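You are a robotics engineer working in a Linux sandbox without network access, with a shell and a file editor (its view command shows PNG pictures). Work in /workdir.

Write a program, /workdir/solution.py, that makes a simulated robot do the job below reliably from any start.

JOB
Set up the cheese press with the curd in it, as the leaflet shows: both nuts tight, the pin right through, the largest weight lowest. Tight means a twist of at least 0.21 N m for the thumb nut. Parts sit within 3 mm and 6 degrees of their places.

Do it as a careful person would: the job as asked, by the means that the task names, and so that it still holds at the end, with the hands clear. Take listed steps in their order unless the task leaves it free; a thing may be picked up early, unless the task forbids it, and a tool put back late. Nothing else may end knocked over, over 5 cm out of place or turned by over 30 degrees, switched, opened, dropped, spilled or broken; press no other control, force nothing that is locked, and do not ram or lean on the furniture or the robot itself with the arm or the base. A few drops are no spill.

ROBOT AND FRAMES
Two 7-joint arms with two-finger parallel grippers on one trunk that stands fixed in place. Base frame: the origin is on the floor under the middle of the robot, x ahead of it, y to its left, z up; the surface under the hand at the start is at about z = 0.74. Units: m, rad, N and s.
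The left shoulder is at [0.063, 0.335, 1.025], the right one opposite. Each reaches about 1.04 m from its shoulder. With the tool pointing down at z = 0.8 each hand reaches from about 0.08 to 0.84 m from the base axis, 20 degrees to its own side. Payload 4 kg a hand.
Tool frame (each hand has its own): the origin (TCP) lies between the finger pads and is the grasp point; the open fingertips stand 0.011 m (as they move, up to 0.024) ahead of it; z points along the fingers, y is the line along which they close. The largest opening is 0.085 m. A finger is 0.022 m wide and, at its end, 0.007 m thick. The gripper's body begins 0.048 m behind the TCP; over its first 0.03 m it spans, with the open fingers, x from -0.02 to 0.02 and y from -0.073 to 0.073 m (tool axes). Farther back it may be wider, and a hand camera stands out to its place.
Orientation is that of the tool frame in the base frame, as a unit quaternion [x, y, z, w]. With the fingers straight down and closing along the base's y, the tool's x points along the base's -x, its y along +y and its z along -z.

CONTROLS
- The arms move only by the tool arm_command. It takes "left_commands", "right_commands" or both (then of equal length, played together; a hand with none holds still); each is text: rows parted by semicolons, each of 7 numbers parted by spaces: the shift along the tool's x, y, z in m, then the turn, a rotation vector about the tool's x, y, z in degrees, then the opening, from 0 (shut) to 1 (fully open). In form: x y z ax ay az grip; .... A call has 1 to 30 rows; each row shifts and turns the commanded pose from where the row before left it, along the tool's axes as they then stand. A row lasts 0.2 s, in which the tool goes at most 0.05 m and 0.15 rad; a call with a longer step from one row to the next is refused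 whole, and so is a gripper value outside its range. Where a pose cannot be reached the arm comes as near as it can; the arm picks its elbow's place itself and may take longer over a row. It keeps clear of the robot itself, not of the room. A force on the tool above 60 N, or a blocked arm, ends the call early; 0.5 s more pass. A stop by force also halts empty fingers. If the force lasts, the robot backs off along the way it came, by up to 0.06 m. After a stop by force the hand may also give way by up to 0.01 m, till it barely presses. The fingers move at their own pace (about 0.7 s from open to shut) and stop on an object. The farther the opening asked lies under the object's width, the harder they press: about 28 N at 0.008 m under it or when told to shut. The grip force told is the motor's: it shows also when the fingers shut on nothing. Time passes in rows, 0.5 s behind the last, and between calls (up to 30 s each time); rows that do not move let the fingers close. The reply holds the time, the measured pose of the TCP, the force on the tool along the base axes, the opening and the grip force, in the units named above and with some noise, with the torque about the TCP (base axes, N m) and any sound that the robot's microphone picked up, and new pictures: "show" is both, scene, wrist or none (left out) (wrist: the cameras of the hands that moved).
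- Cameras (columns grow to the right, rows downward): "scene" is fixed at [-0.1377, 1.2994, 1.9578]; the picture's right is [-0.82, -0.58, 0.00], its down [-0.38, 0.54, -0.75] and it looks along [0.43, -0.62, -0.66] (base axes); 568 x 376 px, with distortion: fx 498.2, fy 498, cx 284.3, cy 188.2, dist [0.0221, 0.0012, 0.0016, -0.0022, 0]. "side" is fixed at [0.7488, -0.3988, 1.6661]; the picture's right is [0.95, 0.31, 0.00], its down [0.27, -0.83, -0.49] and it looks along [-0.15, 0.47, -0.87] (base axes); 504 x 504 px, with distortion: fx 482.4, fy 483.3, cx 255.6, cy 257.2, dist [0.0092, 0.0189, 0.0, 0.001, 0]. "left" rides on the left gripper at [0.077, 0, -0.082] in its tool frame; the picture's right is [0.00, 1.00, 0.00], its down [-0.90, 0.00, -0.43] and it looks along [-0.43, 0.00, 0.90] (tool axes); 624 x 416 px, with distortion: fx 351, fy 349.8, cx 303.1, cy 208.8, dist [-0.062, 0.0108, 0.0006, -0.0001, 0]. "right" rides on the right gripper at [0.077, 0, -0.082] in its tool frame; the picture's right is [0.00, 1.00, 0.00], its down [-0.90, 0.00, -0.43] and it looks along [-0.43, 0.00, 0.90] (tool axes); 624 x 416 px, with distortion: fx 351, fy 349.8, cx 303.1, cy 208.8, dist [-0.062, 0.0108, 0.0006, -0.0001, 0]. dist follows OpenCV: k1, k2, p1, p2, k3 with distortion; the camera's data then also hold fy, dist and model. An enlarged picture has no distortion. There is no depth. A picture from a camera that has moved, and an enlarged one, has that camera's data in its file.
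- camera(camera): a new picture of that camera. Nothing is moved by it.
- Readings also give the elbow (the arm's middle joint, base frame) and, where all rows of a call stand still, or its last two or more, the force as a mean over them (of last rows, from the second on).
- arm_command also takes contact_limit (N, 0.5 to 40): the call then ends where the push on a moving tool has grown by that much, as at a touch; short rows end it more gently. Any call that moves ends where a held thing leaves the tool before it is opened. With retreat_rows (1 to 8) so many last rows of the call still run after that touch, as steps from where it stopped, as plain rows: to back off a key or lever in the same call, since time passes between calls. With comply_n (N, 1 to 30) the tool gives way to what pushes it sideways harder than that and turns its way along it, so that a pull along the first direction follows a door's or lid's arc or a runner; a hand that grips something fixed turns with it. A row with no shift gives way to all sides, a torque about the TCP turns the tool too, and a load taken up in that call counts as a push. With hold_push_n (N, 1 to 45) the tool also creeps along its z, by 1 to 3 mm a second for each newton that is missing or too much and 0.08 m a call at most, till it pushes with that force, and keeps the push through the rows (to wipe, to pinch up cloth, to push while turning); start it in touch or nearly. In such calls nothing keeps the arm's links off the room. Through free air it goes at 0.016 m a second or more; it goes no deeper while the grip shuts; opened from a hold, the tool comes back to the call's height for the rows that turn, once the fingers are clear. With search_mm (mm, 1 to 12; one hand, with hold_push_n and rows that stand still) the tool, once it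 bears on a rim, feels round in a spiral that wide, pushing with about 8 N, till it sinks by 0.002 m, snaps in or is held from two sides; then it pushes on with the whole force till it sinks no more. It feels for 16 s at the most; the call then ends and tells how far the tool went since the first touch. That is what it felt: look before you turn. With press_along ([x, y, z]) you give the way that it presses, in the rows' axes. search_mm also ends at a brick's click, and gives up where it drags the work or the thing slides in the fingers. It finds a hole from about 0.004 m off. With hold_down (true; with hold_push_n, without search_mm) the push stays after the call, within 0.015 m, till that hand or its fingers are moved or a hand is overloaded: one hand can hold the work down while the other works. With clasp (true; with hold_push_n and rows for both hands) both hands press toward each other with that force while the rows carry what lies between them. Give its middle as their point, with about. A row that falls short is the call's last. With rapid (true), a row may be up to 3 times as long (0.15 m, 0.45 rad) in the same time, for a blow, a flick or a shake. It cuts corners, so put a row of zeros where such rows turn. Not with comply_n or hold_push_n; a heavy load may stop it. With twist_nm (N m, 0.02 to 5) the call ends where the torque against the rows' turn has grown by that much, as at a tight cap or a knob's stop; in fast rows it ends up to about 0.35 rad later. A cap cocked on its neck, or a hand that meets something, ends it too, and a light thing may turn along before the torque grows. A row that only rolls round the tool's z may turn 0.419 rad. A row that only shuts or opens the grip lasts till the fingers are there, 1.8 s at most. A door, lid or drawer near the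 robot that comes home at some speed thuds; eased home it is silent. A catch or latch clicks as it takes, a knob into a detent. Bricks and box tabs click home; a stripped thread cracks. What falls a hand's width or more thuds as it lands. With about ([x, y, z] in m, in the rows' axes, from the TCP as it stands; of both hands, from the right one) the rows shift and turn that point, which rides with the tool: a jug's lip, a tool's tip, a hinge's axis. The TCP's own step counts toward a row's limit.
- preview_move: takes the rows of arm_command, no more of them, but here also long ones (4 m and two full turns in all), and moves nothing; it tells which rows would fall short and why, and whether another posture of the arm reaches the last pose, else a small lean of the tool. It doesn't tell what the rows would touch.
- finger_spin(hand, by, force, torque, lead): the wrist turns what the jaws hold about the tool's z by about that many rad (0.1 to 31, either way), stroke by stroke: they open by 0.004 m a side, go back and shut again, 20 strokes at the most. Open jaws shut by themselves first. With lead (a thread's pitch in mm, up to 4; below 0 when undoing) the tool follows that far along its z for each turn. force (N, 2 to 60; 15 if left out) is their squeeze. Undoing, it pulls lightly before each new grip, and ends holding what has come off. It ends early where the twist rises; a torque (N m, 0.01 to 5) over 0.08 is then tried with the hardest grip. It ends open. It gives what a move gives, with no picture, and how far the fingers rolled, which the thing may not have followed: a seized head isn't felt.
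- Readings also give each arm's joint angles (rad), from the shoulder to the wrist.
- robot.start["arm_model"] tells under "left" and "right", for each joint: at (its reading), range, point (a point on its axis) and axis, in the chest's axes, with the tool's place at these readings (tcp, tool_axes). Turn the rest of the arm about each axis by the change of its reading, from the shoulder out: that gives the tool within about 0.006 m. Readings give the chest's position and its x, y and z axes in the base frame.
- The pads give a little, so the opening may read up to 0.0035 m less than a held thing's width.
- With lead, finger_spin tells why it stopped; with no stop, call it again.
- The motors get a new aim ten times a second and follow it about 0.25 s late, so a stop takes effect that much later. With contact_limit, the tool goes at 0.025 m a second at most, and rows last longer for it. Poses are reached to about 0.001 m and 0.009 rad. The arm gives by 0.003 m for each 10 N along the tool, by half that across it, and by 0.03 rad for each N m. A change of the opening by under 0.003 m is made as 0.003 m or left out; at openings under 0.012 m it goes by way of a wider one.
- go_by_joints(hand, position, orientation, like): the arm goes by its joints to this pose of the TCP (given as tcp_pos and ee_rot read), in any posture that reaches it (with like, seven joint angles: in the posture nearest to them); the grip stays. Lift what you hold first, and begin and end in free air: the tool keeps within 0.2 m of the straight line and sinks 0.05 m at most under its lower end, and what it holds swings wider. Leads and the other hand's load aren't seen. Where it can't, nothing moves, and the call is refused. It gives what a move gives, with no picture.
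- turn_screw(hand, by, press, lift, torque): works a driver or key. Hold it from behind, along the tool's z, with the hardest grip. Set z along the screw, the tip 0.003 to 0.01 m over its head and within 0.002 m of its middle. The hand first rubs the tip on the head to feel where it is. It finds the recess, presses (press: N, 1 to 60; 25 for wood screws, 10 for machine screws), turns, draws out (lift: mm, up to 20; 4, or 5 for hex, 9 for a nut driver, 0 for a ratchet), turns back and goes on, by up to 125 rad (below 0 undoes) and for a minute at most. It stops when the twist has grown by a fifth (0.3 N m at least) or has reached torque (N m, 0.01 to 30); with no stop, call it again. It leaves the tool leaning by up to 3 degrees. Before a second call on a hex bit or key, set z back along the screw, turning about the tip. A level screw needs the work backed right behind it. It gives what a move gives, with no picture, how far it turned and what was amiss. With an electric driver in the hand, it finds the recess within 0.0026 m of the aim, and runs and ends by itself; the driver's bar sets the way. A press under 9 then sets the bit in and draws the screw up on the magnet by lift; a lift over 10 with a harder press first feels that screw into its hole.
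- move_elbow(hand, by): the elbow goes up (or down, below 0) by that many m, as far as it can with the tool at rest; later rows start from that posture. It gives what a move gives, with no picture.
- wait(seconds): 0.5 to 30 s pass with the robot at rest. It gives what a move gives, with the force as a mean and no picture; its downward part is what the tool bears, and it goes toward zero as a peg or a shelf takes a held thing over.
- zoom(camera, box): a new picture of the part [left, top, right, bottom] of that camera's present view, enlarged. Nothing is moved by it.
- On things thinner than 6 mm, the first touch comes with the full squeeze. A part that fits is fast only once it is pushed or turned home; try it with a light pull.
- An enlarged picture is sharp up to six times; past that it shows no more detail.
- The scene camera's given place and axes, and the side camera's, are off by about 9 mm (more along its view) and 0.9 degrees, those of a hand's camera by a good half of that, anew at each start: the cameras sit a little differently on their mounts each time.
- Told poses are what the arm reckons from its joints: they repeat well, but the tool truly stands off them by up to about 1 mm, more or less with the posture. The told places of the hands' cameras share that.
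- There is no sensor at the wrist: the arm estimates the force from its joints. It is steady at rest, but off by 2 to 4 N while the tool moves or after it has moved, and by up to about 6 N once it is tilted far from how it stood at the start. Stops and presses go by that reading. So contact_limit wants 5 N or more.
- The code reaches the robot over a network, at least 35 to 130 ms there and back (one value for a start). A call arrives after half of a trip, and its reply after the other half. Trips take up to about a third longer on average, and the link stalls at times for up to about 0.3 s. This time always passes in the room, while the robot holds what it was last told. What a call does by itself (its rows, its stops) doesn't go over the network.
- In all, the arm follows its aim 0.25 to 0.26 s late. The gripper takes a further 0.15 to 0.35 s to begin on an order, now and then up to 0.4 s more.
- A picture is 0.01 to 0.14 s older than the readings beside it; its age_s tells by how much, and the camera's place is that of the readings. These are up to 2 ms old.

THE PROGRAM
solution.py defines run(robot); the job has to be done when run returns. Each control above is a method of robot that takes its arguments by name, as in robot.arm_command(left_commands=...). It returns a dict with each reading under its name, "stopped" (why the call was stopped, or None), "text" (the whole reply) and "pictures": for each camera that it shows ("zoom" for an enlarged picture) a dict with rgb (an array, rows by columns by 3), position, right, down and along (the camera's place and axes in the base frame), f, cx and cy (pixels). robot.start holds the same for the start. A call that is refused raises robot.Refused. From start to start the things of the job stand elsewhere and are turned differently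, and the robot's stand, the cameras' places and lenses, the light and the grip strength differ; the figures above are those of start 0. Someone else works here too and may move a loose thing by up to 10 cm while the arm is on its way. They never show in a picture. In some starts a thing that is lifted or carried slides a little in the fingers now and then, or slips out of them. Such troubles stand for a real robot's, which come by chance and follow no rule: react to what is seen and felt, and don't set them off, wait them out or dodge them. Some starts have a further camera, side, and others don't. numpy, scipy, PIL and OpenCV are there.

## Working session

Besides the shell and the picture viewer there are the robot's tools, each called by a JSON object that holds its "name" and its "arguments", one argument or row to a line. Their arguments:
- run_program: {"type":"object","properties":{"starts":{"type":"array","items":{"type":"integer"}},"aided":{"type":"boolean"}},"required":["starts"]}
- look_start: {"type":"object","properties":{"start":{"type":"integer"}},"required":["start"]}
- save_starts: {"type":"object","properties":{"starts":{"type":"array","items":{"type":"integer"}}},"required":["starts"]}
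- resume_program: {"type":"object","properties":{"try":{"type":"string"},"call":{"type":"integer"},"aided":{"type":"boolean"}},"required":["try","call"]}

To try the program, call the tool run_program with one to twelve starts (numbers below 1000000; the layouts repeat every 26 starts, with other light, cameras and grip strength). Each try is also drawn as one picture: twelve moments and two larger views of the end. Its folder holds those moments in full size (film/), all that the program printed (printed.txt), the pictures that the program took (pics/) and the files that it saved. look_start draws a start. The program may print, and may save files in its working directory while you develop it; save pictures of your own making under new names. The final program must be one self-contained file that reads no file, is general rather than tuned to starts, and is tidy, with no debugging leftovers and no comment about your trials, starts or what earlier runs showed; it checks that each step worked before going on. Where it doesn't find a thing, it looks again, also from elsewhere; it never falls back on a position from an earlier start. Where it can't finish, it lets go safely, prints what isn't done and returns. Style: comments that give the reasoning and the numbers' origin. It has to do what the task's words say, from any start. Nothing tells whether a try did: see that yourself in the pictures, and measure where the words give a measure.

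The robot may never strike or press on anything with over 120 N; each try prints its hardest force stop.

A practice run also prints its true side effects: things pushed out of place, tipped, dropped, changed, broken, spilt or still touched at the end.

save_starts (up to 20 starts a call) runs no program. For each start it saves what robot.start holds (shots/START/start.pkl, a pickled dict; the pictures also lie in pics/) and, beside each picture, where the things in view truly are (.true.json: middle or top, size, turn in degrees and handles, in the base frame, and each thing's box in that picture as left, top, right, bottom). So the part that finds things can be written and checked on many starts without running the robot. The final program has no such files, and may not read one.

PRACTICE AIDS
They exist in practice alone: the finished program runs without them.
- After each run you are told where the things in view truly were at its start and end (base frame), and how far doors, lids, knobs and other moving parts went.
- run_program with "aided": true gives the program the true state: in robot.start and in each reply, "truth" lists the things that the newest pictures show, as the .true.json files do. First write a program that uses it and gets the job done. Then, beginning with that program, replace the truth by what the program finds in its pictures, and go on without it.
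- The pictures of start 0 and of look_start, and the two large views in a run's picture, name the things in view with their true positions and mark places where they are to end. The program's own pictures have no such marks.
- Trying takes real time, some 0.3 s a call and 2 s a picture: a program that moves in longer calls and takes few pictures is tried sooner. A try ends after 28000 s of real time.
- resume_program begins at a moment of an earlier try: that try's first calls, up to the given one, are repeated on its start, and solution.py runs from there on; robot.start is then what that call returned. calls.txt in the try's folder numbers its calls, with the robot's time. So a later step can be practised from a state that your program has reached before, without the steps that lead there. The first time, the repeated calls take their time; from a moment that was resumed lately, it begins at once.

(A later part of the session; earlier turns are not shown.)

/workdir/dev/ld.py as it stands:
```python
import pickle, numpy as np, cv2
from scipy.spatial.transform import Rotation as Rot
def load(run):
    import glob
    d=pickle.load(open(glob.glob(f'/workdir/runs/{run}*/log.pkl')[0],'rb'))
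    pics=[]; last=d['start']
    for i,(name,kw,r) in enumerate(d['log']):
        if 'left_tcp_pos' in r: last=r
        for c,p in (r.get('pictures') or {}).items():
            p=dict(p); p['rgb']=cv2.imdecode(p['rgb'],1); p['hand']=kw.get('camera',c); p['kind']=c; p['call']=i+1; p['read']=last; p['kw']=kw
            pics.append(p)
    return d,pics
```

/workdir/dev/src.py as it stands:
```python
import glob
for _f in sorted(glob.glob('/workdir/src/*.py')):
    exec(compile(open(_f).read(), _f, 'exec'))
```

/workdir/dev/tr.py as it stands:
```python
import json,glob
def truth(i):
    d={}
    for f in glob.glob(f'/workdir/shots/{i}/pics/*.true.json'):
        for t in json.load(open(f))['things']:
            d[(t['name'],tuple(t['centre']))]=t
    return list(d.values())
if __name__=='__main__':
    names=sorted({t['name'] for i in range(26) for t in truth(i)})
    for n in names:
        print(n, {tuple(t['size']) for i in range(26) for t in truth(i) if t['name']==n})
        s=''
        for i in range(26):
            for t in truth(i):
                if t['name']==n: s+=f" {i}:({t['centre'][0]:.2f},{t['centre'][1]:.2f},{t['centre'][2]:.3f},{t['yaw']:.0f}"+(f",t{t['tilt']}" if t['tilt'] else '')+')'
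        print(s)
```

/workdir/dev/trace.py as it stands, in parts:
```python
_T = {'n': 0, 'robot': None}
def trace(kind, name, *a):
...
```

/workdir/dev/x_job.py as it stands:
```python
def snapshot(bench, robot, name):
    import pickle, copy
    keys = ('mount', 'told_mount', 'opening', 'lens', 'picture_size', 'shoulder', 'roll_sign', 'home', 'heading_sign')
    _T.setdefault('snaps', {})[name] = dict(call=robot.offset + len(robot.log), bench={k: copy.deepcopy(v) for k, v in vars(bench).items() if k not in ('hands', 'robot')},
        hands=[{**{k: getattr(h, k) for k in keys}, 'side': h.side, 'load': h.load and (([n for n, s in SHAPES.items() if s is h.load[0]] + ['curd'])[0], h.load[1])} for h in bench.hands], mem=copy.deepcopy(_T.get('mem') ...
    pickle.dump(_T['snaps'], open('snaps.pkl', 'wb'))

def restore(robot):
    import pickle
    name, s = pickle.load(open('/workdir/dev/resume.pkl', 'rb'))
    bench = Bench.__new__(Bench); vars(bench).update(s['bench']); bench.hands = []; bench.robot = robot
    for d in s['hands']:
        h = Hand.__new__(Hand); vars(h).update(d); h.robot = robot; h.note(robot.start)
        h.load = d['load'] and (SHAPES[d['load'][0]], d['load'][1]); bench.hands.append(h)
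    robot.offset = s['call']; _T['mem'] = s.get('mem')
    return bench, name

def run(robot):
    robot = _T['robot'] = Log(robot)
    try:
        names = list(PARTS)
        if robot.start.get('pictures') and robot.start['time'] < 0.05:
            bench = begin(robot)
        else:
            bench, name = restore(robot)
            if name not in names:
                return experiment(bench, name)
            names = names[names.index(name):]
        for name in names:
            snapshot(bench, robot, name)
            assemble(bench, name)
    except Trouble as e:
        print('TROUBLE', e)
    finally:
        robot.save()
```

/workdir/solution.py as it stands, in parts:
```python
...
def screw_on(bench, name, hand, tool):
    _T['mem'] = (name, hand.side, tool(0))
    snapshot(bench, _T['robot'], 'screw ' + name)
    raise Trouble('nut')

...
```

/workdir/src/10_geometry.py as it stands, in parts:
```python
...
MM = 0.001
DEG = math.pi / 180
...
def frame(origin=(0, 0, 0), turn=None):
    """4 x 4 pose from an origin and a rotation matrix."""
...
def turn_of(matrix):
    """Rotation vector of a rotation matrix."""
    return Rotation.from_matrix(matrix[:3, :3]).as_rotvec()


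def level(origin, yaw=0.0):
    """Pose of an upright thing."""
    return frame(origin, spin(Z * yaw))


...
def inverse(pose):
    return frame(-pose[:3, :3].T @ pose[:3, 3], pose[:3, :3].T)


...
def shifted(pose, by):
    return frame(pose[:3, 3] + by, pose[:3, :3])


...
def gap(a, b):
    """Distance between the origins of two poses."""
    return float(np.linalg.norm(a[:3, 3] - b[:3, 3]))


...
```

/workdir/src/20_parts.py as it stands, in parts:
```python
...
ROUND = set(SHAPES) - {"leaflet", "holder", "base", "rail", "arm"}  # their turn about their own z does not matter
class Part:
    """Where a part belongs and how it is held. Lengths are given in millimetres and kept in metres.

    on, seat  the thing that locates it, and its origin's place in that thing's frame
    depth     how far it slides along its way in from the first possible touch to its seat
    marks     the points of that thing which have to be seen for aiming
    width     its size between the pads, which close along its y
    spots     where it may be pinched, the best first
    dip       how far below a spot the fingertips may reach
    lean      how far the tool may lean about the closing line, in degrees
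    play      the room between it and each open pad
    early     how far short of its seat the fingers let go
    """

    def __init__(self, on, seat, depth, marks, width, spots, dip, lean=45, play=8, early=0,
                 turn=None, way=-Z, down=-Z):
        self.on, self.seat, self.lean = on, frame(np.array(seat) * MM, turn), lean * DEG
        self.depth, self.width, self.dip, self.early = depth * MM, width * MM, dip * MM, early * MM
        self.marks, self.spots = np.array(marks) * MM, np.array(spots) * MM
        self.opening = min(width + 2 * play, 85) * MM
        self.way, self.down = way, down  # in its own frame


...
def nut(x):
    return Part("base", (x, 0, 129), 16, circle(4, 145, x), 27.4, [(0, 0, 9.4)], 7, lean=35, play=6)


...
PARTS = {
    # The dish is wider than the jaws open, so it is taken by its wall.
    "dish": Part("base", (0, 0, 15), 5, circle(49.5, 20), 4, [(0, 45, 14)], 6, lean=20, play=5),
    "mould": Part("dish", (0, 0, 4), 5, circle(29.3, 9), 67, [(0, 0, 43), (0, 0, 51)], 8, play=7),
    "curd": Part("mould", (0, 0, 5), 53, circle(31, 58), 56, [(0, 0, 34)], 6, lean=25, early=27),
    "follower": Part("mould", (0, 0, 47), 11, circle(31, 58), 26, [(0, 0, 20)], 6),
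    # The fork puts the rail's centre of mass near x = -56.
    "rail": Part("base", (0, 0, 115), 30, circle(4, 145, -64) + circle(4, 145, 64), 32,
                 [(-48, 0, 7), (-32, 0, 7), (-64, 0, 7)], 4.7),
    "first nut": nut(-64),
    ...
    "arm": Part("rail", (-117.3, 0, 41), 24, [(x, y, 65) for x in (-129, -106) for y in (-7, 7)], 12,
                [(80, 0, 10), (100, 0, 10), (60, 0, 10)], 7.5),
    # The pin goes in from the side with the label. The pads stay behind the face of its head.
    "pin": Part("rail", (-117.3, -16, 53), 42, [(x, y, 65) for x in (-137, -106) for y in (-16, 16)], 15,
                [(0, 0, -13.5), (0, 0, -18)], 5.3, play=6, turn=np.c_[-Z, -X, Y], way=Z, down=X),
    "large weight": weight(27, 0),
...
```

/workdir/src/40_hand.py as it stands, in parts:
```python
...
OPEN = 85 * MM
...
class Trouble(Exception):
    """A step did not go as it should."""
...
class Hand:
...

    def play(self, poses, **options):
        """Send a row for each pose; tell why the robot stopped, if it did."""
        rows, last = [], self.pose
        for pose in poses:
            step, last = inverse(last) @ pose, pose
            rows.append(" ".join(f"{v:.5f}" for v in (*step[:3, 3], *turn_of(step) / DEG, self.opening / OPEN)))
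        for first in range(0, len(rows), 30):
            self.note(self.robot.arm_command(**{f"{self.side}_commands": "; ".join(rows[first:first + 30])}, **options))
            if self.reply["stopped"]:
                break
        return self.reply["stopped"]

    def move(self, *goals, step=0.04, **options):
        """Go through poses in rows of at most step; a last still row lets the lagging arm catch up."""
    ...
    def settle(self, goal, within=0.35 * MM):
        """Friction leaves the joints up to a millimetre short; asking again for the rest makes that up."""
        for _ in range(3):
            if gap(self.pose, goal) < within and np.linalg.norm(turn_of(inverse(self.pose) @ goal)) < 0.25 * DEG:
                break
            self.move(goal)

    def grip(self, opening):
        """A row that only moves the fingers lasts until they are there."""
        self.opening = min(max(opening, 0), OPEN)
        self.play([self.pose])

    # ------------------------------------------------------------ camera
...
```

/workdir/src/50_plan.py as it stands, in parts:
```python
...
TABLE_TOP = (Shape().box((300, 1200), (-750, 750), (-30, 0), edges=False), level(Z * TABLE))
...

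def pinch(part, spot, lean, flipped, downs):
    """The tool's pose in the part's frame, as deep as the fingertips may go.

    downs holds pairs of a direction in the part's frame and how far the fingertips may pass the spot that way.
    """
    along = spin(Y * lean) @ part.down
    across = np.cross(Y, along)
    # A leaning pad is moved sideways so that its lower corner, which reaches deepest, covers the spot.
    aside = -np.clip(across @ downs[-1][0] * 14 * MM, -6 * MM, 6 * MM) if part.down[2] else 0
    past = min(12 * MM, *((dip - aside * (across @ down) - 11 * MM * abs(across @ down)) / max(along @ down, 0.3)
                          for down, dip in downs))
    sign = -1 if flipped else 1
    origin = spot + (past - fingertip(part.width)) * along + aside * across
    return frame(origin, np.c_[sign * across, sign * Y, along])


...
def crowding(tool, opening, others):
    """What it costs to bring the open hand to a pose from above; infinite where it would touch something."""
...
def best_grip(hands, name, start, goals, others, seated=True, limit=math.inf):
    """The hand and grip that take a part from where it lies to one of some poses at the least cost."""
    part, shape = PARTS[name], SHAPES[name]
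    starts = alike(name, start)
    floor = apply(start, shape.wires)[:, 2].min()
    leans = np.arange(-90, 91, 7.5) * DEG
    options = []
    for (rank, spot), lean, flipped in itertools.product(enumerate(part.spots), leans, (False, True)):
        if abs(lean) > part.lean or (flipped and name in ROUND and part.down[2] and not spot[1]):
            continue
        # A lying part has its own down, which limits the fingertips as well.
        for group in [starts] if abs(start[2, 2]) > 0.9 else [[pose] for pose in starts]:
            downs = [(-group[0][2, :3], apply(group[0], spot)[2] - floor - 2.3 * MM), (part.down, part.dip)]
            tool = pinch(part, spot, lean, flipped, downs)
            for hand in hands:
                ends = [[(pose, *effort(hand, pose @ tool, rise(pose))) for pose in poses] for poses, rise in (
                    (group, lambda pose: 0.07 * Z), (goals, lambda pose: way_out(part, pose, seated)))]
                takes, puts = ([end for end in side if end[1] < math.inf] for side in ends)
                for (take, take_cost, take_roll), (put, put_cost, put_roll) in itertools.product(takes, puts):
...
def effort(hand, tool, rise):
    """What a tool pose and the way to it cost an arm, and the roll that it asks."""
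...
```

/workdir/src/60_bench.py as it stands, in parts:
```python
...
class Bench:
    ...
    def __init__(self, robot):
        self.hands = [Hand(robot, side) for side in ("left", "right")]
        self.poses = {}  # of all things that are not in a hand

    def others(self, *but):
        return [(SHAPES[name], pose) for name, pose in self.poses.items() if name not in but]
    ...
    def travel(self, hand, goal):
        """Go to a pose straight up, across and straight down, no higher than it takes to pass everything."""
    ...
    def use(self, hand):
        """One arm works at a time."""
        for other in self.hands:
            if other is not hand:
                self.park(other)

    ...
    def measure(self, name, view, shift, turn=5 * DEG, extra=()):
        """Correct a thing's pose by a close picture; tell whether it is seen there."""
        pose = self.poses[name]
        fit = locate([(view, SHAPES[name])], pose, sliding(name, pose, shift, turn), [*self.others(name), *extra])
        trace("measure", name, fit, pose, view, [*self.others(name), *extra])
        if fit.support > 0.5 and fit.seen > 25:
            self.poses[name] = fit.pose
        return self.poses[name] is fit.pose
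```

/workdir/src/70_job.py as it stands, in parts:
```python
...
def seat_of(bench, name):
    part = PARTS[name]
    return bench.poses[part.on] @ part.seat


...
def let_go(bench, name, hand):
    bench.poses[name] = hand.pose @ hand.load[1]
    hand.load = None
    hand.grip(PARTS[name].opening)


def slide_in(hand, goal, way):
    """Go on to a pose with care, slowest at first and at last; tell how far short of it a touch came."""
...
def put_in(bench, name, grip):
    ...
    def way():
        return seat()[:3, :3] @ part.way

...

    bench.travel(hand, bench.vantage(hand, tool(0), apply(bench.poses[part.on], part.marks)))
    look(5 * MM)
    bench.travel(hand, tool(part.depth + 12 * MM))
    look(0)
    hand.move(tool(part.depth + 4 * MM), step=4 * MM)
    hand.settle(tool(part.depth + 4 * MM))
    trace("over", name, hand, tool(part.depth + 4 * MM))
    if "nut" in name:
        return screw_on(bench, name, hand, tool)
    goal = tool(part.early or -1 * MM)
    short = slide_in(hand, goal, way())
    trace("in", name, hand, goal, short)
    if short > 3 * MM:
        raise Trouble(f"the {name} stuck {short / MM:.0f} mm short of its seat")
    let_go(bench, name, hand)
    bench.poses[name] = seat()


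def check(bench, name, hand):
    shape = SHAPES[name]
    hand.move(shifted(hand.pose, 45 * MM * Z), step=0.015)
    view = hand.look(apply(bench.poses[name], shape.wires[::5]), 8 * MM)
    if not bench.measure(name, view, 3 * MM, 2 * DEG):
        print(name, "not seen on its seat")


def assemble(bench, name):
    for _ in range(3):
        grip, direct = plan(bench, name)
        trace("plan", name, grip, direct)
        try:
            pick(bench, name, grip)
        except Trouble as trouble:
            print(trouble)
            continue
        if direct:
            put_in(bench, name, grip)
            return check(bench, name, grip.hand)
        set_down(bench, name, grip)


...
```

View /workdir/start0/pics/000_side.png

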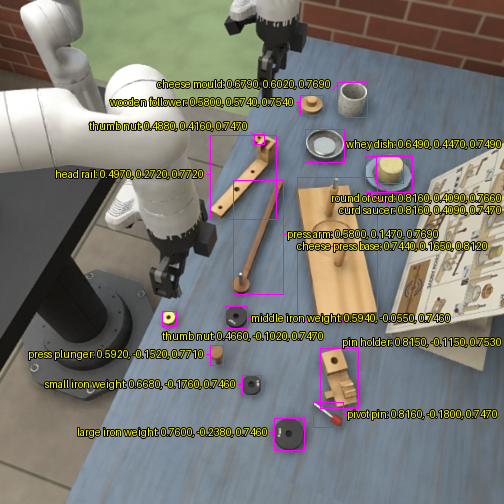

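```bash
cd /workdir; ls runs; ls runs/028*/ | head -30; cat runs/028*/printed.txt | cut -c1-330 | tail -30; cat runs/027*/printed.txt | cut -c1-260 | tail -12; cat dev/geo.py
```

```text
003_start2
004_start0
005_start0
006_start0
007_start15
008_start15
009_start15
010_start15
010_start19
010_start2
011_start0
011_start17
012_start0
012_start17
012_start18
012_start2
012_start4
012_start7
013_start19
014_start19
015_start19
016_start19
017_start19
018_start19
019_start19
020_start2
020_start4
021_start19
022_start19
023_start19
024_start19
024_start2
025_start19
026_start19
027_start19
028_start19
calls.txt
film
film.png
log.pkl
pics
printed.txt
solution.py
t001_160_measure_firstnut.jpg
t002_182_measure_firstnut.jpg
t003_204_measure_firstnut.jpg
t004_226_measure_firstnut.jpg
t005_248_measure_firstnut.jpg
t006_266_measure_firstnut.jpg
#160 measure first nut: 0.84 292 [-0.3 0.2 0.2] [0.0 0.0 0.0] z 129.2 tilt 0.0
shut t446 [ 0.6 -0.8  0.3] yaw 45.0 F [ 0.3 -0.1  0.3] T [-0.09  0.08  0.07] w27.7 21  
39:0.04/27.7 33:0.03/27.7 27:0.10/27.7 21:0.06/27.7 15:0.05/27.7 9:0.16/27.7 3:0.05/27.7 -3:0.09/27.7 -9:0.10/27.7 -15:0.10/27.7 -21:0.06/27.7 -27:0.17/27.7 -33:0.04/27.7 -39:0.12/27.7 -45:0.12/27.7
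end t460 [-0.4 -0.5  0.2] yaw -44.9 F [-1.6 -3.5 -0.6] T [0.05 0.2  0.12] w27.7 22  
open t461 [0.7 1.5 0.3] yaw -45.0 F [ 0.5 -1.1  0. ] T [-0.02 -0.06  0.08] w36.7 0  
#182 measure first nut: 0.83 294 [-0.5 0.4 -0.2] [0.0 0.0 0.0] z 128.8 tilt 0.0
shut t469 [-0.  -0.   0.3] yaw 45.1 F [-0.7 -1.6  1. ] T [ 0.12  0.09 -0.03] w27.7 22  
39:0.09/27.7 33:0.03/27.7 26:0.09/26.9 21:0.15/26.1 15:0.29/26.1 9:0.25/26.1 3:0.40/26.1 -3:0.35/26.9 -9:0.37/27.7 -15:0.26/28.1 -21:0.05/28.1 -27:0.15/27.7 -33:0.03/27.3 -39:0.01/26.5 -44:0.38/26.1
end t484 [-0.9 -0.4  1. ] yaw -44.3 F [-1.6 -0.8  4.5] T [0.15 0.09 0.38] w26.1 22  
open t485 [-0.1  0.4 -0.3] yaw -44.8 F [ 0.5 -0.2  1.1] T [-0.06 -0.02  0.1 ] w37.1 0  
#204 measure first nut: 0.39 291 [0.6 0.8 1.3] [0.0 0.0 0.0] z 130.3 tilt 0.0
shut t493 [0.8 1.3 0.8] yaw 44.9 F [0.7 0.9 0.5] T [-0.04 -0.21  0.16] w26.1 22  
40:0.42/26.9 33:0.40/27.7 27:0.18/28.1 21:0.26/28.1 15:0.08/27.7 9:0.11/26.9 3:0.11/26.1 -2:0.43/26.5 -9:0.28/27.3 -15:0.39/27.7 -21:0.27/28.1 -27:0.16/27.7 -33:0.02/27.3 -39:0.02/26.9 -45:0.39/26.1
end t507 [-0.7 -0.1  0.6] yaw -44.7 F [-0.7 -2.4  1.3] T [0.13 0.13 0.39] w26.1 22  
open t509 [0.2 0.6 0.5] yaw -45.0 F [ 1.  -1.6  0.9] T [0.11 0.06 0.1 ] w37.1 0  
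#226 measure first nut: 0.83 286 [-0.5 0.9 0.2] [0.0 0.0 0.0] z 129.2 tilt 0.0
shut t516 [0.2 0.4 0.3] yaw 45.1 F [ 0.3 -0.1  0.6] T [-0.12  0.03  0.12] w26.1 21  
40:0.23/26.9 33:0.32/27.7 27:0.28/28.1 21:0.35/28.1 15:0.17/27.7 9:0.18/27.3 3:0.17/26.5 -2:0.33/26.5 -9:0.25/27.3 -15:0.25/27.7 -21:0.15/28.1 -27:0.29/28.1 -33:0.09/27.7 -40:-0.01/26.9 -45:0.21/26.1
end t530 [-0.8 -0.6  0.4] yaw -44.6 F [-0.6  1.1  2.4] T [-0.08  0.03  0.21] w26.1 22  
open t532 [-0.8 -0.6  0.4] yaw -45.0 F [-0.2  0.1  0.8] T [-0.07 -0.03  0.  ] w37.1 0  
#248 measure first nut: 0.85 286 [-0.6 1.0 -0.0] [0.0 0.0 0.0] z 129.0 tilt 0.0
shut t539 [-0.2  0.4  0.5] yaw 44.6 F [2.  0.3 1.1] T [0.05 0.   0.04] w26.1 22  
40:0.48/26.9 33:0.51/27.7 27:0.25/28.1 21:0.23/28.1 15:0.23/27.7 9:0.11/27.3 3:0.02/26.5 -2:0.34/26.1 -9:0.14/26.5 -15:0.22/26.5 -21:0.28/26.9 -27:0.28/27.3 -33:0.37/27.7 -39:0.37/28.1 -45:0.29/28.1
end t554 [0.4 1.1 0.5] yaw -44.9 F [ 2.  -2.2  0.9] T [ 0.24 -0.04  0.29] w28.1 21  
open t556 [-0.3  1.5 -0.5] yaw -44.9 F [ 0.3 -0.8  1.4] T [0.12 0.08 0.27] w37.1 0  
#266 measure first nut: 0.78 290 [-1.1 0.4 -0.3] [0.0 0.0 0.0] z 128.7 tilt 0.0
spin 1.0 t265 [ 0.1 -0.4  7. ] yaw -12.0 F [ 0.4 -0.3  1.9] T [0.   0.05 0.12] w42.1 0  ['fingers rolled: 0.995', 'strokes: 1']
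#164 measure first nut: 0.80 304 [0.2 0.1 0.2] [0.0 0.0 0.0] z 136.3 tilt 0.1
spin 1.5 t275 [ 0.4 -0.1  6.9] yaw -40.9 F [-0.7  0.5  1.1] T [-0.13 -0.11  0.11] w41.0 0  ['fingers rolled: 1.501', 'strokes: 2']
#167 measure first nut: 0.81 305 [0.5 0.3 -0.2] [0.0 0.0 0.0] z 135.9 tilt 0.1
spin 3.0 t296 [ 0.2 -0.8  6.1] yaw -7.0 F [0.8 0.7 1.8] T [-0.13  0.18  0.12] w41.0 0  ['fingers rolled: 3.002', 'strokes: 3']
#170 measure first nut: 0.83 305 [0.4 0.2 -0.6] [0.0 0.0 0.0] z 135.5 tilt 0.1
spin 12 t348 [-0.3 -1.   4. ] yaw -102.8 F [ 0.2 -1.   0.8] T [0.05 0.04 0.02] w41.3 0  ['fingers rolled: 12.008', 'strokes: 5']
#173 measure first nut: 0.80 305 [0.2 -0.7 -3.3] [0.0 0.0 0.0] z 132.8 tilt 0.1
spin 31 t415 [-0.4 -1.2  3.1] yaw -115.3 F [ 0.5 -0.8  1.2] T [0.11 0.02 0.09] w41.3 0  ['fingers rolled: 15.359', 'strokes: 6']
#176 measure first nut: 0.84 291 [-0.1 -0.6 -6.3] [0.0 0.0 0.0] z 129.8 tilt 0.1
spin 3 t439 [ 0.2 -0.7  3.8] yaw -7.2 F [ 0.7 -0.5  1. ] T [-0.19 -0.01  0.1 ] w42.5 0  ['fingers rolled: 3.002', 'strokes: 3']
#179 measure first nut: 0.81 295 [0.2 0.3 -6.5] [0.0 0.0 0.0] z 129.6 tilt 0.1
import sys; sys.path.insert(0,'/workdir/dev')
from ld import *
exec(open('/workdir/dev/src.py').read())
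from tr import truth
np.set_printoptions(precision=2,suppress=True,linewidth=200)
NOM=frame([0.0768,0,-0.0809],spin(-25.535*DEG*Y)@np.array([[0,-1,0],[1,0,0],[0,0,1.]]))
def told(p):
    R=np.c_[p['right'],p['down'],p['along']]; u,_,vt=np.linalg.svd(R); R=u@vt@NOM[:3,:3].T
    return frame(p['read'][p['hand']+'_tcp_pos'],Rotation.from_quat(p['read'][p['hand']+'_ee_rot']).as_matrix())
def mount(q): return NOM@frame(np.array(q[:3])*MM,spin(np.array(q[3:])*DEG))
def mkview(p,q):
    if 'view' not in p: p['view']=View(p,np.eye(4)); p['tool']=told(p)
    v=p['view']; v.pose=p['tool']@mount(q); v.back=inverse(v.pose); v.eye=v.pose[:3,3]
    return v
def draw(v,items,sc=1):
    im=cv2.resize(v.rgb[:,:,::-1],None,fx=sc,fy=sc,interpolation=cv2.INTER_CUBIC)
    for sh,pose,*o in items:
        _,px,an=outline(v,sh,pose,*o)
        if not len(px): continue
        off,far,_=matches(v,px,an)
        for (x,y),f,o in zip(px,far,off):
            cv2.circle(im,(int(((x+.5)*sc-.5)*16),int(((y+.5)*sc-.5)*16)),14,(0,255,0) if f<3 and abs(o)<1 else (255,0,255),-1,cv2.LINE_AA,4)
    return im
def grid(ims,cols,name='/workdir/dev/v.png',sc=1):
    H,W=int(ims[0].shape[0]*sc),int(ims[0].shape[1]*sc)
    a=[cv2.resize(i,(W,H),interpolation=cv2.INTER_AREA) for i in ims]
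    while len(a)%cols: a.append(np.zeros_like(a[0]))
    cv2.imwrite(name,np.vstack([np.hstack(a[i:i+cols]) for i in range(0,len(a),cols)]))
def triang(vs,pxs):
    A=np.zeros((3,3));b=np.zeros(3)
    for v,px in zip(vs,pxs):
        d=unit(v.pose[:3,:3]@np.r_[(px-v.centre)/v.f,1]); M=np.eye(3)-np.outer(d,d); A+=M;b+=M@v.eye
    return np.linalg.solve(A,b)
def onplane(v,px,o,n):
    d=v.pose[:3,:3]@np.r_[(np.array(px)-v.centre)/v.f,1]; return v.eye+d*((o-v.eye)@n)/(d@n)

def mountof(d,pics,h):
    class R:
        start=d['start']
        def __init__(s): s.z=[p for p in pics if p['hand']==h][:2]
        def zoom(s,**k): return {'pictures':{'zoom':s.z.pop(0)}}
    H=Hand(R(),h); H.calibrate(); return H.mount
def viewof(p,M):
    T=told(p); v=View(p,T@M[p['hand']]); v.screens.append((hand_shape(round(p['read'][p['hand']+'_gripper_width']/MM),1,False),T)); return v
TN={'base':'cheese press base','dish':'whey dish','mould':'cheese mould','curd':'round of curd','follower':'wooden follower','rail':'head rail','first nut':'thumb nut','second nut':'thumb nut','plunger':'press plunger','arm':'press arm','pin':'pivot pin','large weight':'large iron weight','middle weight':'middle iron weight','small weight':'small iron weight','holder':'pin holder','saucer':'curd saucer'}
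CENTRE={'base':(20,0,72.5),'rail':(-27.5,0,32.5),'arm':(137,0,29),'pin':(0,0,12)}
def miss(name,pose,tr):
    c=apply(pose,np.array(CENTRE.get(name,(0,0,0)))*MM)
    return min((np.hypot(*(c[:2]-t['centre'][:2]))*1000 for t in tr if t['name']==TN.get(name)),default=-1)
```

```bash
cd /workdir; python - <<'P'
import re
def sub(f,a,b):
    s=open(f).read(); assert s.count(a)==1,(f,a,s.count(a)); open(f,'w').write(s.replace(a,b))
sub('src/40_hand.py','''    def play(self, poses, **options):
        """Send a row for each pose; tell why the robot stopped, if it did."""
        rows, last = [], self.pose
        for pose in poses:
            step, last = inverse(last) @ pose, pose
            rows.append(" ".join(f"{v:.5f}" for v in (*step[:3, 3], *turn_of(step) / DEG, self.opening / OPEN)))
''','''    def play(self, items, start=None, **options):
        """Send a row for each pose or opening; tell why the robot stopped, if it did.

        Rows are steps from the arm's last aim. Reckoned from where the tool truly is, they make up for
        what it fell short; reckoned from the last aim, given as start, they keep a push as it is.
        """
        rows, last = [], self.pose if start is None else start
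        for item in items:
            pose, self.opening = (item, self.opening) if np.ndim(item) else (last, item)
            step, last = inverse(last) @ pose, pose
            rows.append(" ".join(f"{v:.5f}" for v in (*step[:3, 3], *turn_of(step) / DEG, self.opening / OPEN)))
''')
sub('src/40_hand.py','''        self.opening = min(max(opening, 0), OPEN)
        self.play([self.pose])
''','''        self.play([min(max(opening, 0), OPEN)])
''')
sub('src/20_parts.py','''    early     how far short of its seat the fingers let go
    """

    def __init__(self, on, seat, depth, marks, width, spots, dip, lean=45, play=8, early=0,
                 turn=None, way=-Z, down=-Z):
''','''    early     how far short of its seat the fingers let go
    sides     where the hand's camera may be: 1 is the part's -x side and -1 the other
    """

    def __init__(self, on, seat, depth, marks, width, spots, dip, lean=45, play=8, early=0, sides=(1,),
                 turn=None, way=-Z, down=-Z):
''')
sub('src/20_parts.py','''        self.way, self.down = way, down  # in its own frame
''','''        self.sides, self.way, self.down = sides, way, down  # the directions are in its own frame
''')
sub('src/20_parts.py','''6, lean=20, play=5),''','''6, lean=20, play=5, sides=(1, -1)),''')
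sub('src/20_parts.py','''    # The fork puts the rail's centre of mass near x = -56.
''','''    # The fork puts the rail's centre of mass near x = -56, and it would block a camera on its side.
''')
sub('src/20_parts.py','''(-64, 0, 7)], 4.7),''','''(-64, 0, 7)], 4.7, sides=(-1,)),''')
sub('src/20_parts.py','''[(80, 0, 10), (100, 0, 10), (60, 0, 10)], 7.5),''','''[(66, 0, 10), (80, 0, 10)], 7.5),''')
sub('src/20_parts.py','''5.3, play=6, turn''','''5.3, play=6, sides=(1, -1), turn''')
sub('src/50_plan.py','def pinch(part, spot, lean, flipped, downs):','def pinch(part, spot, lean, side, downs):')
sub('src/50_plan.py','''    sign = -1 if flipped else 1
''','')
sub('src/50_plan.py','np.c_[sign * across, sign * Y, along]','np.c_[side * across, side * Y, along]')
sub('src/50_plan.py','''    leans = np.arange(-90, 91, 7.5) * DEG
    options = []
    for (rank, spot), lean, flipped in itertools.product(enumerate(part.spots), leans, (False, True)):
        if abs(lean) > part.lean or (flipped and name in ROUND and part.down[2] and not spot[1]):
            continue
''','''    options = []
    for (rank, spot), lean, side in itertools.product(enumerate(part.spots), part.leans, part.sides):
''')
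sub('src/50_plan.py','pinch(part, spot, lean, flipped, downs)','pinch(part, spot, lean, side, downs)')
sub('src/20_parts.py','''        self.on, self.seat, self.lean = on, frame(np.array(seat) * MM, turn), lean * DEG
''','''        self.on, self.seat = on, frame(np.array(seat) * MM, turn)
        self.leans = [angle * DEG for angle in np.arange(-90, 91, 7.5) if abs(angle) <= lean]
''')
sub('src/60_bench.py','''        self.poses = {}  # of all things that are not in a hand
''','''        self.poses = {}  # of all things that are not in a hand
        self.press = ["base"]  # what is put together so far and moves as one
''')
sub('src/60_bench.py','''        if fit.support > 0.5 and fit.seen > 25:
            self.poses[name] = fit.pose
        return self.poses[name] is fit.pose''','''        if fit.support < 0.5 or fit.seen < 25:
            return False
        for other in self.press if name in self.press else [name]:
            self.poses[other] = fit.pose @ inverse(pose) @ self.poses[other]
        return True''')
sub('src/70_job.py','''    if "nut" in name:
        return screw_on(bench, name, hand, tool)
    goal = tool(part.early or -1 * MM)
    short = slide_in(hand, goal, way())
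    trace("in", name, hand, goal, short)
    if short > 3 * MM:
        raise Trouble(f"the {name} stuck {short / MM:.0f} mm short of its seat")
    let_go(bench, name, hand)
    bench.poses[name] = seat()
''','''    goal = tool(part.early or -1 * MM)
    short = slide_in(hand, goal, way())
    trace("in", name, hand, goal, short)
    if short > 3 * MM:
        raise Trouble(f"the {name} stuck {short / MM:.0f} mm short of its seat")
    let_go(bench, name, hand)
    bench.poses[name] = seat()
    bench.press.append(name)
''')
sub('src/70_job.py','''            return check(bench, name, grip.hand)
''','''            if "nut" in name:
                snapshot(bench, _T['robot'], 'screw ' + name)
                return check(bench, name, screw_down(bench, name))
            return check(bench, name, grip.hand)
''')
sub('src/20_parts.py','7, lean=35, play=6)','7, lean=35, play=6, early=6)')
sub('dev/x_job.py','''            if name not in names:
                return experiment(bench, name)
            names = names[names.index(name):]''','''            if name not in names:
                name = experiment(bench, name)
                if not name: return
            names = names[names.index(name):]''')
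sub('dev/x_job.py','''    robot.offset = s['call'];''','''    vars(bench).setdefault('press', ['base'] + list(PARTS)[:list(PARTS).index(name.replace('screw ', ''))])
    robot.offset = s['call'];''')
P
cat > src/65_nuts.py <<'P'
# ---------------------------------------------------------------- the nuts

PITCH = 1.25 * MM
THREAD = 7 * MM  # a nut slips over its stud until it is this far over the rail


def strokes(bench, name):
    """The hand, its pose in the nut's frame and the span of turns in which it can work the nut best."""
    part, seat = PARTS[name], bench.poses[name]
    others, step = [TABLE_TOP, *bench.others(name)], 7.5 * DEG
    options = []
    for lean in part.leans:
        tool = pinch(part, part.spots[0], lean, 1, [(part.down, part.dip)])
        poses = [seat @ level(0, k * step) @ tool for k in range(48)]
        crowded = np.array([crowding(pose, part.opening, others) for pose in poses])
        for hand in bench.hands:
            costs = np.tile(crowded + [effort(hand, pose, 0.04 * Z)[0] for pose in poses], 2)
            for first, count in itertools.product(range(48), range(5, 25)):
                # Short strokes take longer, and so does bringing the other hand.
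                cost = costs[first:first + count + 1].max() + 32 / count + (gap(hand.pose, seat) > 0.1)
                options.append((cost, hand, tool, first * step, count * step))
    cost, *best = min(options, key=lambda option: option[0])
    if cost == math.inf:
        raise Trouble(f"neither hand can turn the {name}")
    return best


def screw_down(bench, name):
    hand, tool, low, span = strokes(bench, name)
    part, seat = PARTS[name], bench.poses[name]
    print('strokes', hand.side, 'lean %.0f span %.0f' % (math.acos(-tool[2, 2]) / DEG, span / DEG))
    # A row that only rolls the tool may turn three times as far as any other.
    stride = 0.41 if tool[2, 2] < -0.9999 else 0.14
    aim = None

    def at(turn, down=0.0):
        return shifted(seat, -down * Z) @ level(0, low + span - turn) @ tool

    def arc(start, end, down=0.0):
        return [at(turn, down) for turn in np.linspace(start, end, math.ceil(abs(end - start) / stride) + 1)[1:]]

    def play(*items):
        nonlocal aim
        if hand.play([*items, items[-1]], aim):
            raise Trouble(f"turning the {name} was stopped: {hand.reply['stopped']}")
        aim = items[-1]

    def show(tag):
        print(tag, f"t{hand.reply['time']:.0f}", np.round((hand.pose - at(0))[:3, 3] / MM, 1), 'F', hand.force, 'T', hand.torque[2], f'w{hand.width / MM:.1f} {hand.squeeze:.0f}')

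    bench.use(hand)
    hand.grip(part.opening)
    bench.travel(hand, at(0, -25 * MM))
    hand.move(at(0), step=8 * MM)
    hand.settle(at(0))
    aim = at(0)
    shut, light, firm = part.width - 12 * MM, 2.4 * MM, 6 * MM
    for k in range(int((THREAD - 0.5 * MM) / PITCH * 2 * math.pi / span)):
        play(*([part.opening, at(span), *arc(span, 0)] if k else []), shut, at(0, light), *arc(0, span, light))
        if k % 4 == 0:
            show('coarse')
    turns = np.linspace(0, span, round(span / (12 * DEG)) + 1)
    slips, turn = 0, span
    for k in range(int(4 * math.pi / span)):
        play(at(turn, light), part.opening, at(turn), *arc(turn, 0), shut, at(0, firm))
        least, o = hand.width, []
        show('fine')
        for before, turn in zip(turns, turns[1:]):
            play(*arc(before, turn, firm))
            o.append(f'{hand.torque[2]:.2f}/{hand.width / MM:.1f}/{hand.force[2]:.0f}')
            least = min(least, hand.width)
            if hand.width - least > 1.1 * MM:
                slips, least = slips + 1, math.inf
            if slips == 4:
                break
        print(' '.join(o))
        if slips == 4:
            break
    play(at(turn, light), part.opening, at(turn))
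    return hand
P
cat > dev/x_exp.py <<'P'
def experiment(bench, name):
    name = name.replace('screw ', '')
    if any(h.load for h in bench.hands):
        hand = [h for h in bench.hands if h.load][0]; goal = shifted(_T['mem'][2], 6 * MM * Z)
        short = slide_in(hand, goal, -Z); trace('in', name, hand, goal, short)
        let_go(bench, name, hand); bench.poses[name] = seat_of(bench, name); bench.press.append(name)
    check(bench, name, screw_down(bench, name))
    return list(PARTS)[list(PARTS).index(name) + 1]
P
dev/b; python dev/rs.py 024_start19 "screw first nut"; (time python dev/t_plan.py) 2>&1 | cut -c1-260
```

```text
1579 solution.py
resume 024_start19 call 155
 0 dis L  0  0.6 mou L  8  0.5 cur L 15  1.2 fol L  8  0.3 rai L  0  0.4 fir L  0  0.2 sec L 15  1.3 plu L  8  0.7 arm L -8  0.6 pin --------- lar R 30  5.8 mid L 30  4.5 sma L 30  4.5 4s
 1 dis L  0  0.7 mou L  8  1.5 cur L 15  1.2 fol L 23  2.6 rai L  8  0.6 fir L  8  0.5 sec R  8  0.5 plu L 15  1.1 arm L -8  1.9 pin R 23  3.0 lar R  8  0.3 mid R  8  0.3 sma R  8  0.3 4s
 2 dis L  0  0.6 mou L  8  0.4 cur L  8  0.4 fol L 23  4.3 rai L  0  3.3 fir L  0  0.3 sec R  8  0.6 plu R 23  2.6 arm L -8  1.0 pin R 23  7.9 lar R  8  0.3 mid R  8  0.3 sma R  8  0.3 4s
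 3 dis L  0  0.6 mou L  8  2.0 cur L  8  1.1 fol L  8  0.7 rai R-38 15.6 fir L  8  1.2 sec L  8  0.5 plu L 23  2.5 arm R 45 10.7 pin --------- lar R 15  1.1 mid R 15  1.1 sma R 15  1.1 4s
 4 dis L  8  1.2 mou L  0  0.0 cur L  0  0.0 fol L 15  1.2 rai L  0  0.0 fir L  0  0.2 sec L  0  0.3 plu L 15  1.1 arm L  0  0.0 pin L 23  2.9 lar R 15  1.1 mid R 15  1.1 sma R 15  1.1 4s
 5 dis L  8  1.2 mou L  8  0.3 cur L  8  0.3 fol L  0  0.3 rai L  0  2.6 fir L  0  0.2 sec R  0  0.3 plu L  8  0.3 arm L  0  0.0 pin --------- lar R  0  0.1 mid R  0  0.1 sma R  0  0.1 4s
 6 dis L  0  0.6 mou L  8  0.3 cur L  8  0.3 fol L  0  0.1 rai L  0  0.8 fir L  0  0.2 sec L  8  0.5 plu L 15  1.9 arm L  0  0.0 pin L 15  2.6 lar R  8  0.7 mid R  8  0.7 sma R  8  0.7 4s
 7 dis L  8  1.3 mou L 15  2.3 cur L 15  1.2 fol L 23  2.7 rai R 15  2.9 fir R 15  1.3 sec L  8  0.5 plu L 15  1.1 arm L 30  9.0 pin --------- lar R 30  5.1 mid L  8  0.3 sma L  8  0.3 4s
 8 dis L  0  1.1 mou L 15  2.4 cur L 15  1.2 fol L 15  1.4 rai L 15  7.4 fir L  8  1.1 sec L 15  1.3 plu L 15  1.1 arm L-23  7.7 pin --------- lar R 23  2.5 mid R 23  2.5 sma R 23  2.5 4s
 9 dis L  0  0.6 mou L  0  0.0 cur L  8  0.3 fol L 15  1.2 rai L  0  2.2 fir L  0  0.2 sec L  8  0.5 plu L  0  0.2 arm L  0  0.0 pin L  8  0.7 lar R 15  1.5 mid L 15  1.4 sma L 15  1.4 3s
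10 dis L  8  1.2 mou L 15  2.1 cur L 15  1.1 fol L 15  2.1 rai L 15  4.4 fir L  8  0.6 sec L 15  1.3 plu L 15  1.1 arm L-15  3.6 pin --------- lar R 23  2.6 mid R 23  2.6 sma R 23  2.6 3s
11 dis L  0  0.6 mou L  8  0.3 cur L  8  0.3 fol L 15  1.1 rai L  0  0.0 fir L  0  0.2 sec R  0  0.2 plu R  0  0.2 arm L  0  0.0 pin R  8  0.7 lar R  0  0.0 mid R  0  0.0 sma R  0  0.0 4s
12 dis L  0  0.7 mou --------- cur L  8  0.3 fol L  8  0.3 rai L  0  0.0 fir L  0  0.2 sec R  8  0.5 plu L 15  2.3 arm L  0  0.2 pin R 23  8.0 lar R  8  0.3 mid R  8  0.3 sma R  8  0.3 5s
13 dis L  0  1.1 mou L 15  2.3 cur L 15  2.2 fol L 15  1.1 rai L 15  5.7 fir L  8  1.0 sec L 15  1.3 plu L 23  4.0 arm L-23  7.3 pin --------- lar R 23  2.5 mid R 23  2.5 sma R 23  2.5 4s
14 dis L  0  0.6 mou L  8  0.5 cur L  0  0.1 fol L  0  0.0 rai L  0  0.0 fir L  0  0.2 sec L  0  0.2 plu L  0  0.0 arm L  0  0.0 pin --------- lar R  8  0.3 mid L  8  0.3 sma R  8  0.3 4s
15 dis L  0  0.6 mou L  0  0.0 cur L  0  0.0 fol L  0  0.0 rai L  0  0.0 fir L  0  0.2 sec R  0  0.2 plu L  0  0.1 arm L  0  0.0 pin L 38  8.1 lar R  0  0.0 mid R  0  0.0 sma R  0  0.0 4s
16 dis L  0  0.6 mou L  0  0.0 cur L  0  0.0 fol L  0  0.0 rai R  0  2.8 fir R  0  0.2 sec R  0  0.2 plu R 15  1.1 arm L  0  0.0 pin R  0  0.5 lar R  0  0.0 mid R  0  0.0 sma R  0  0.0 4s
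17 dis R 15  2.0 mou --------- cur L 23  3.1 fol L 23  2.8 rai L 23  2.8 fir L 15  1.5 sec R  8  1.2 plu R 15  1.2 arm L-23  6.0 pin --------- lar R 15  1.1 mid R 15  1.1 sma R 15  1.1 5s
18 dis L  0  0.6 mou L  0  0.1 cur L  0  0.0 fol L  0  0.0 rai L  0  0.0 fir L  0  0.2 sec R  0  0.2 plu R  8  0.3 arm R  0  0.0 pin R  0  0.7 lar R  0  0.0 mid R  0  0.0 sma R  0  0.0 4s
19 dis L  0  0.6 mou L  0  0.0 cur L  0  0.0 fol L  0  0.2 rai L  0  0.0 fir L  0  0.2 sec R  0  0.2 plu L  8  0.3 arm L  0  0.0 pin --------- lar R  0  0.0 mid R  0  0.0 sma R  0  0.0 4s
20 dis L  8  1.3 mou L 15  2.2 cur L 15  1.2 fol L 15  1.1 rai L 15  4.7 fir L  8  0.7 sec L 15  1.4 plu L 23  2.9 arm L-15  4.0 pin L 30  4.9 lar R 23  2.5 mid R 23  2.5 sma R 23  2.5 4s
21 dis L  0  0.6 mou L  8  1.6 cur L  8  0.9 fol L  8  0.6 rai L  0  5.4 fir L  8  0.8 sec L  8  0.8 plu L 15  1.1 arm R 45 11.7 pin --------- lar R 15  1.1 mid R 15  1.1 sma R 15  1.1 3s
22 dis L  0  0.6 mou L  8  0.3 cur L  8  0.3 fol L 23  3.5 rai L  0  0.0 fir L  0  0.2 sec L 15  1.3 plu L  8  0.3 arm L  0  3.3 pin --------- lar R 23  4.3 mid R 23  4.3 sma R 23  4.3 3s
23 dis R  0  0.6 mou L  8  0.3 cur L  8  0.3 fol L  8  0.3 rai L  0  0.0 fir L  0  0.2 sec R  0  0.2 plu R  8  0.3 arm L  0  0.5 pin R 45 10.6 lar R  0  0.0 mid R  0  0.0 sma R  0  0.0 3s
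24 dis L 15  1.9 mou --------- cur L 23  3.0 fol L 23  2.7 rai L-30 12.4 fir R 23  3.1 sec L 15  1.3 plu L 23  2.5 arm L 38 11.3 pin --------- lar R 30  4.5 mid L  8  0.4 sma L 30  4.5 4s
25 dis L  0  0.6 mou L  0  0.0 cur L  0  0.0 fol L  0  0.0 rai L  0  2.8 fir L  0  0.2 sec L  0  0.2 plu L  0  0.0 arm L  0  0.0 pin --------- lar R  8  0.3 mid R  8  0.3 sma R  8  0.3 4s

real	1m41.820s
user	1m39.708s
sys	0m0.192s
```

{"name": "resume_program", "arguments": {
  "try": "024_start19",
  "call": 155
}}

```text
start 19: the program ran to its end; ended at 771 s after 217 calls; force stops 0; side effects: curd lever is still touched; picture: runs/029_start19/film.png
truly, at the start (base frame, m): cheese press base middle [0.591, 0.068, 0.812], turned -89.0 degrees; whey dish middle [0.43, 0.298, 0.749], turned -109.0 degrees; cheese mould middle [0.508, 0.432, 0.769], turned -152.0 degrees; round of curd middle [0.646, 0.33, 0.766], turned -88.0 degrees; wooden follower middle [0.725, 0.497, 0.754], turned 39.0 degrees; head rail middle [0.421, 0.078, 0.772], turned -86.0 degrees; press plunger middle [0.722, 0.068, 0.771], turned 133.0 degrees; press arm middle [0.48, 0.047, 0.769], turned -90.0 degrees; pivot pin middle [0.723, -0.26, 0.747], turned 88.0 degrees; large iron weight middle [0.594, -0.369, 0.746], turned -68.0 degrees; middle iron weight middle [0.558, -0.239, 0.746], turned -150.0 degrees; small iron weight middle [0.469, -0.288, 0.746], turned 111.0 degrees; thumb nut middle [0.359, 0.079, 0.747], turned -35.0 degrees; thumb nut middle [0.571, -0.131, 0.747], turned -126.0 degrees; curd saucer middle [0.646, 0.33, 0.747], turned -88.0 degrees; pin holder middle [0.652, -0.21, 0.753], turned -90.0 degrees
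truly, at the end (base frame, m): cheese press base middle [0.59, 0.067, 0.812], turned -89.0 degrees; whey dish middle [0.59, 0.086, 0.764], turned -123.0 degrees; cheese mould middle [0.591, 0.086, 0.788], turned 164.0 degrees; round of curd middle [0.591, 0.086, 0.785], turned -114.0 degrees; wooden follower middle [0.591, 0.086, 0.82], turned -5.0 degrees; head rail middle [0.589, 0.114, 0.887], turned -89.0 degrees; press plunger middle [0.59, 0.086, 0.865], turned 134.0 degrees; press arm middle [0.591, 0.065, 0.924], turned -89.0 degrees; pivot pin middle [0.723, -0.26, 0.747], turned 88.0 degrees; large iron weight middle [0.594, -0.369, 0.746], turned -68.0 degrees; middle iron weight middle [0.558, -0.239, 0.746], turned -150.0 degrees; small iron weight middle [0.469, -0.288, 0.746], turned 111.0 degrees; thumb nut middle [0.591, 0.023, 0.876], turned -76.0 degrees; thumb nut middle [0.589, 0.151, 0.876], turned -114.0 degrees; curd saucer middle [0.646, 0.33, 0.747], turned -88.0 degrees; leaflet middle [0.874, 0.086, 0.873], turned -93.0 degrees
8/26.1/6
fine t670 [ 0.4  0.  -0.2] F [ 0.5 -0.6  9. ] T -0.03 w26.1 22
-0.05/26.1/10 -0.08/26.1/10 -0.12/26.1/8 -0.12/26.1/9 -0.05/26.1/10 -0.12/26.1/9 -0.02/26.1/8 -0.17/26.1/8 -0.03/26.1/9 -0.17/25.7/8 -0.08/26.1/9 -0.09/26.1/8 -0.11/26.1/8 -0.04/26.1/9 0.21/26.1/9
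fine t691 [0.2 0.3 0.9] F [ 0.1 -0.5  8.5] T 0.06 w26.1 22
0.09/26.9/9 0.03/28.1/6 0.04/27.7/4 -0.11/26.1/5 0.21/26.9/4 0.06/27.7/4 0.08/27.7/5 -0.04/26.9/4 0.24/26.5/5 0.18/27.7/6 0.17/27.7/5 -0.06/26.9/6 0.22/26.5/5 0.22/27.7/5
#329 measure second nut: 0.84 312 [0.1 0.8 0.0] [0.0 0.0 0.0] z 129.0 tilt 0.0
#329 plan plunger: left direct cost 0.3 lean 8 take [677.4 63.7 -6.9] put [572.8 55.5 -11.7]
#333 measure plunger: 0.96 205 [0.9 -0.5 0.0] [0.0 0.0 0.0] z 0.0 tilt 0.0
#335 measure plunger: 0.92 243 [-0.2 -0.1 0.0] [0.0 0.0 0.0] z 0.0 tilt 0.0
#339 at plunger: t 724 off [-0.2 -0.4 0.5] [0.4 -0.2 0.2] F [0.0 -0.8 0.3] w 40.2 sq 0 
#340 shut plunger: t 725 off [-0.2 -0.4 0.3] [0.4 -0.2 0.2] F [0.1 -0.8 0.2] w 23.8 sq 22 
#343 held plunger: 0.71 180 [0.2 0.1 -0.6] [0.7 -0.4 0.0] z 125.3 tilt 0.4
#343 measure rail: 0.91 249 [1.4 -0.9 0.0] [0.0 0.0 -0.7] z 115.0 tilt 0.0
#345 held plunger: 0.80 190 [-0.1 0.0 0.4] [-0.0 0.1 -0.0] z 141.6 tilt 0.1
#348 over plunger: t 735 off [0.2 -0.1 -0.1] [-0.2 0.1 -0.0] F [0.4 -0.5 0.6] w 23.8 sq 22 
#349 in plunger: t 738 off [-0.1 0.3 0.2] [-0.2 0.1 -0.0] F [-0.5 -0.5 3.9] w 23.8 sq 22  0.2
#352 measure plunger: 0.92 209 [0.1 -0.2 0.0] [0.0 0.0 0.0] z 94.0 tilt 0.0
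#352 plan arm: left direct cost 0.0 lean 0 take [472.6 35.5 -116.9] put [600.4 68.7 -110.5]
#355 measure arm: 0.79 327 [1.5 0.1 0.0] [0.0 0.0 -0.3] z 0.0 tilt 0.0
#357 measure arm: 0.87 361 [-0.7 -0.7 0.0] [0.0 0.0 -0.0] z 0.0 tilt 0.0
#361 at arm: t 756 off [0.0 -0.0 0.2] [0.1 -0.2 -0.1] F [-0.3 -0.7 1.0] w 27.7 sq 0 
#362 shut arm: t 757 off [0.2 -0.0 0.2] [-0.2 0.2 0.0] F [0.1 -0.8 0.7] w 12.1 sq 22 
#365 held arm: 0.73 204 [0.1 -0.3 -2.9] [-2.0 -0.7 0.0] z 217.3 tilt 2.1
#365 measure rail: 0.89 388 [-0.1 0.6 0.0] [0.0 0.0 0.2] z 115.0 tilt 0.0
#367 held arm: 0.82 204 [-0.0 -0.2 0.7] [0.2 -0.2 -0.0] z 190.5 tilt 0.4
#371 over arm: t 768 off [-0.2 -0.2 0.4] [-0.1 -0.3 -0.5] F [0.0 -0.3 -0.6] w 12.1 sq 22 
#372 in arm: t 771 off [0.2 0.2 14.1] [0.1 0.1 0.3] F [0.4 -0.5 2.4] w 12.1 sq 22 stopped in row 8 (left hand): the force on the tool changed by as much as was asked; the commanded pose now lies on the row's line, as far along as the tool got 14.1
TROUBLE the arm stuck 14 mm short of its seat
```

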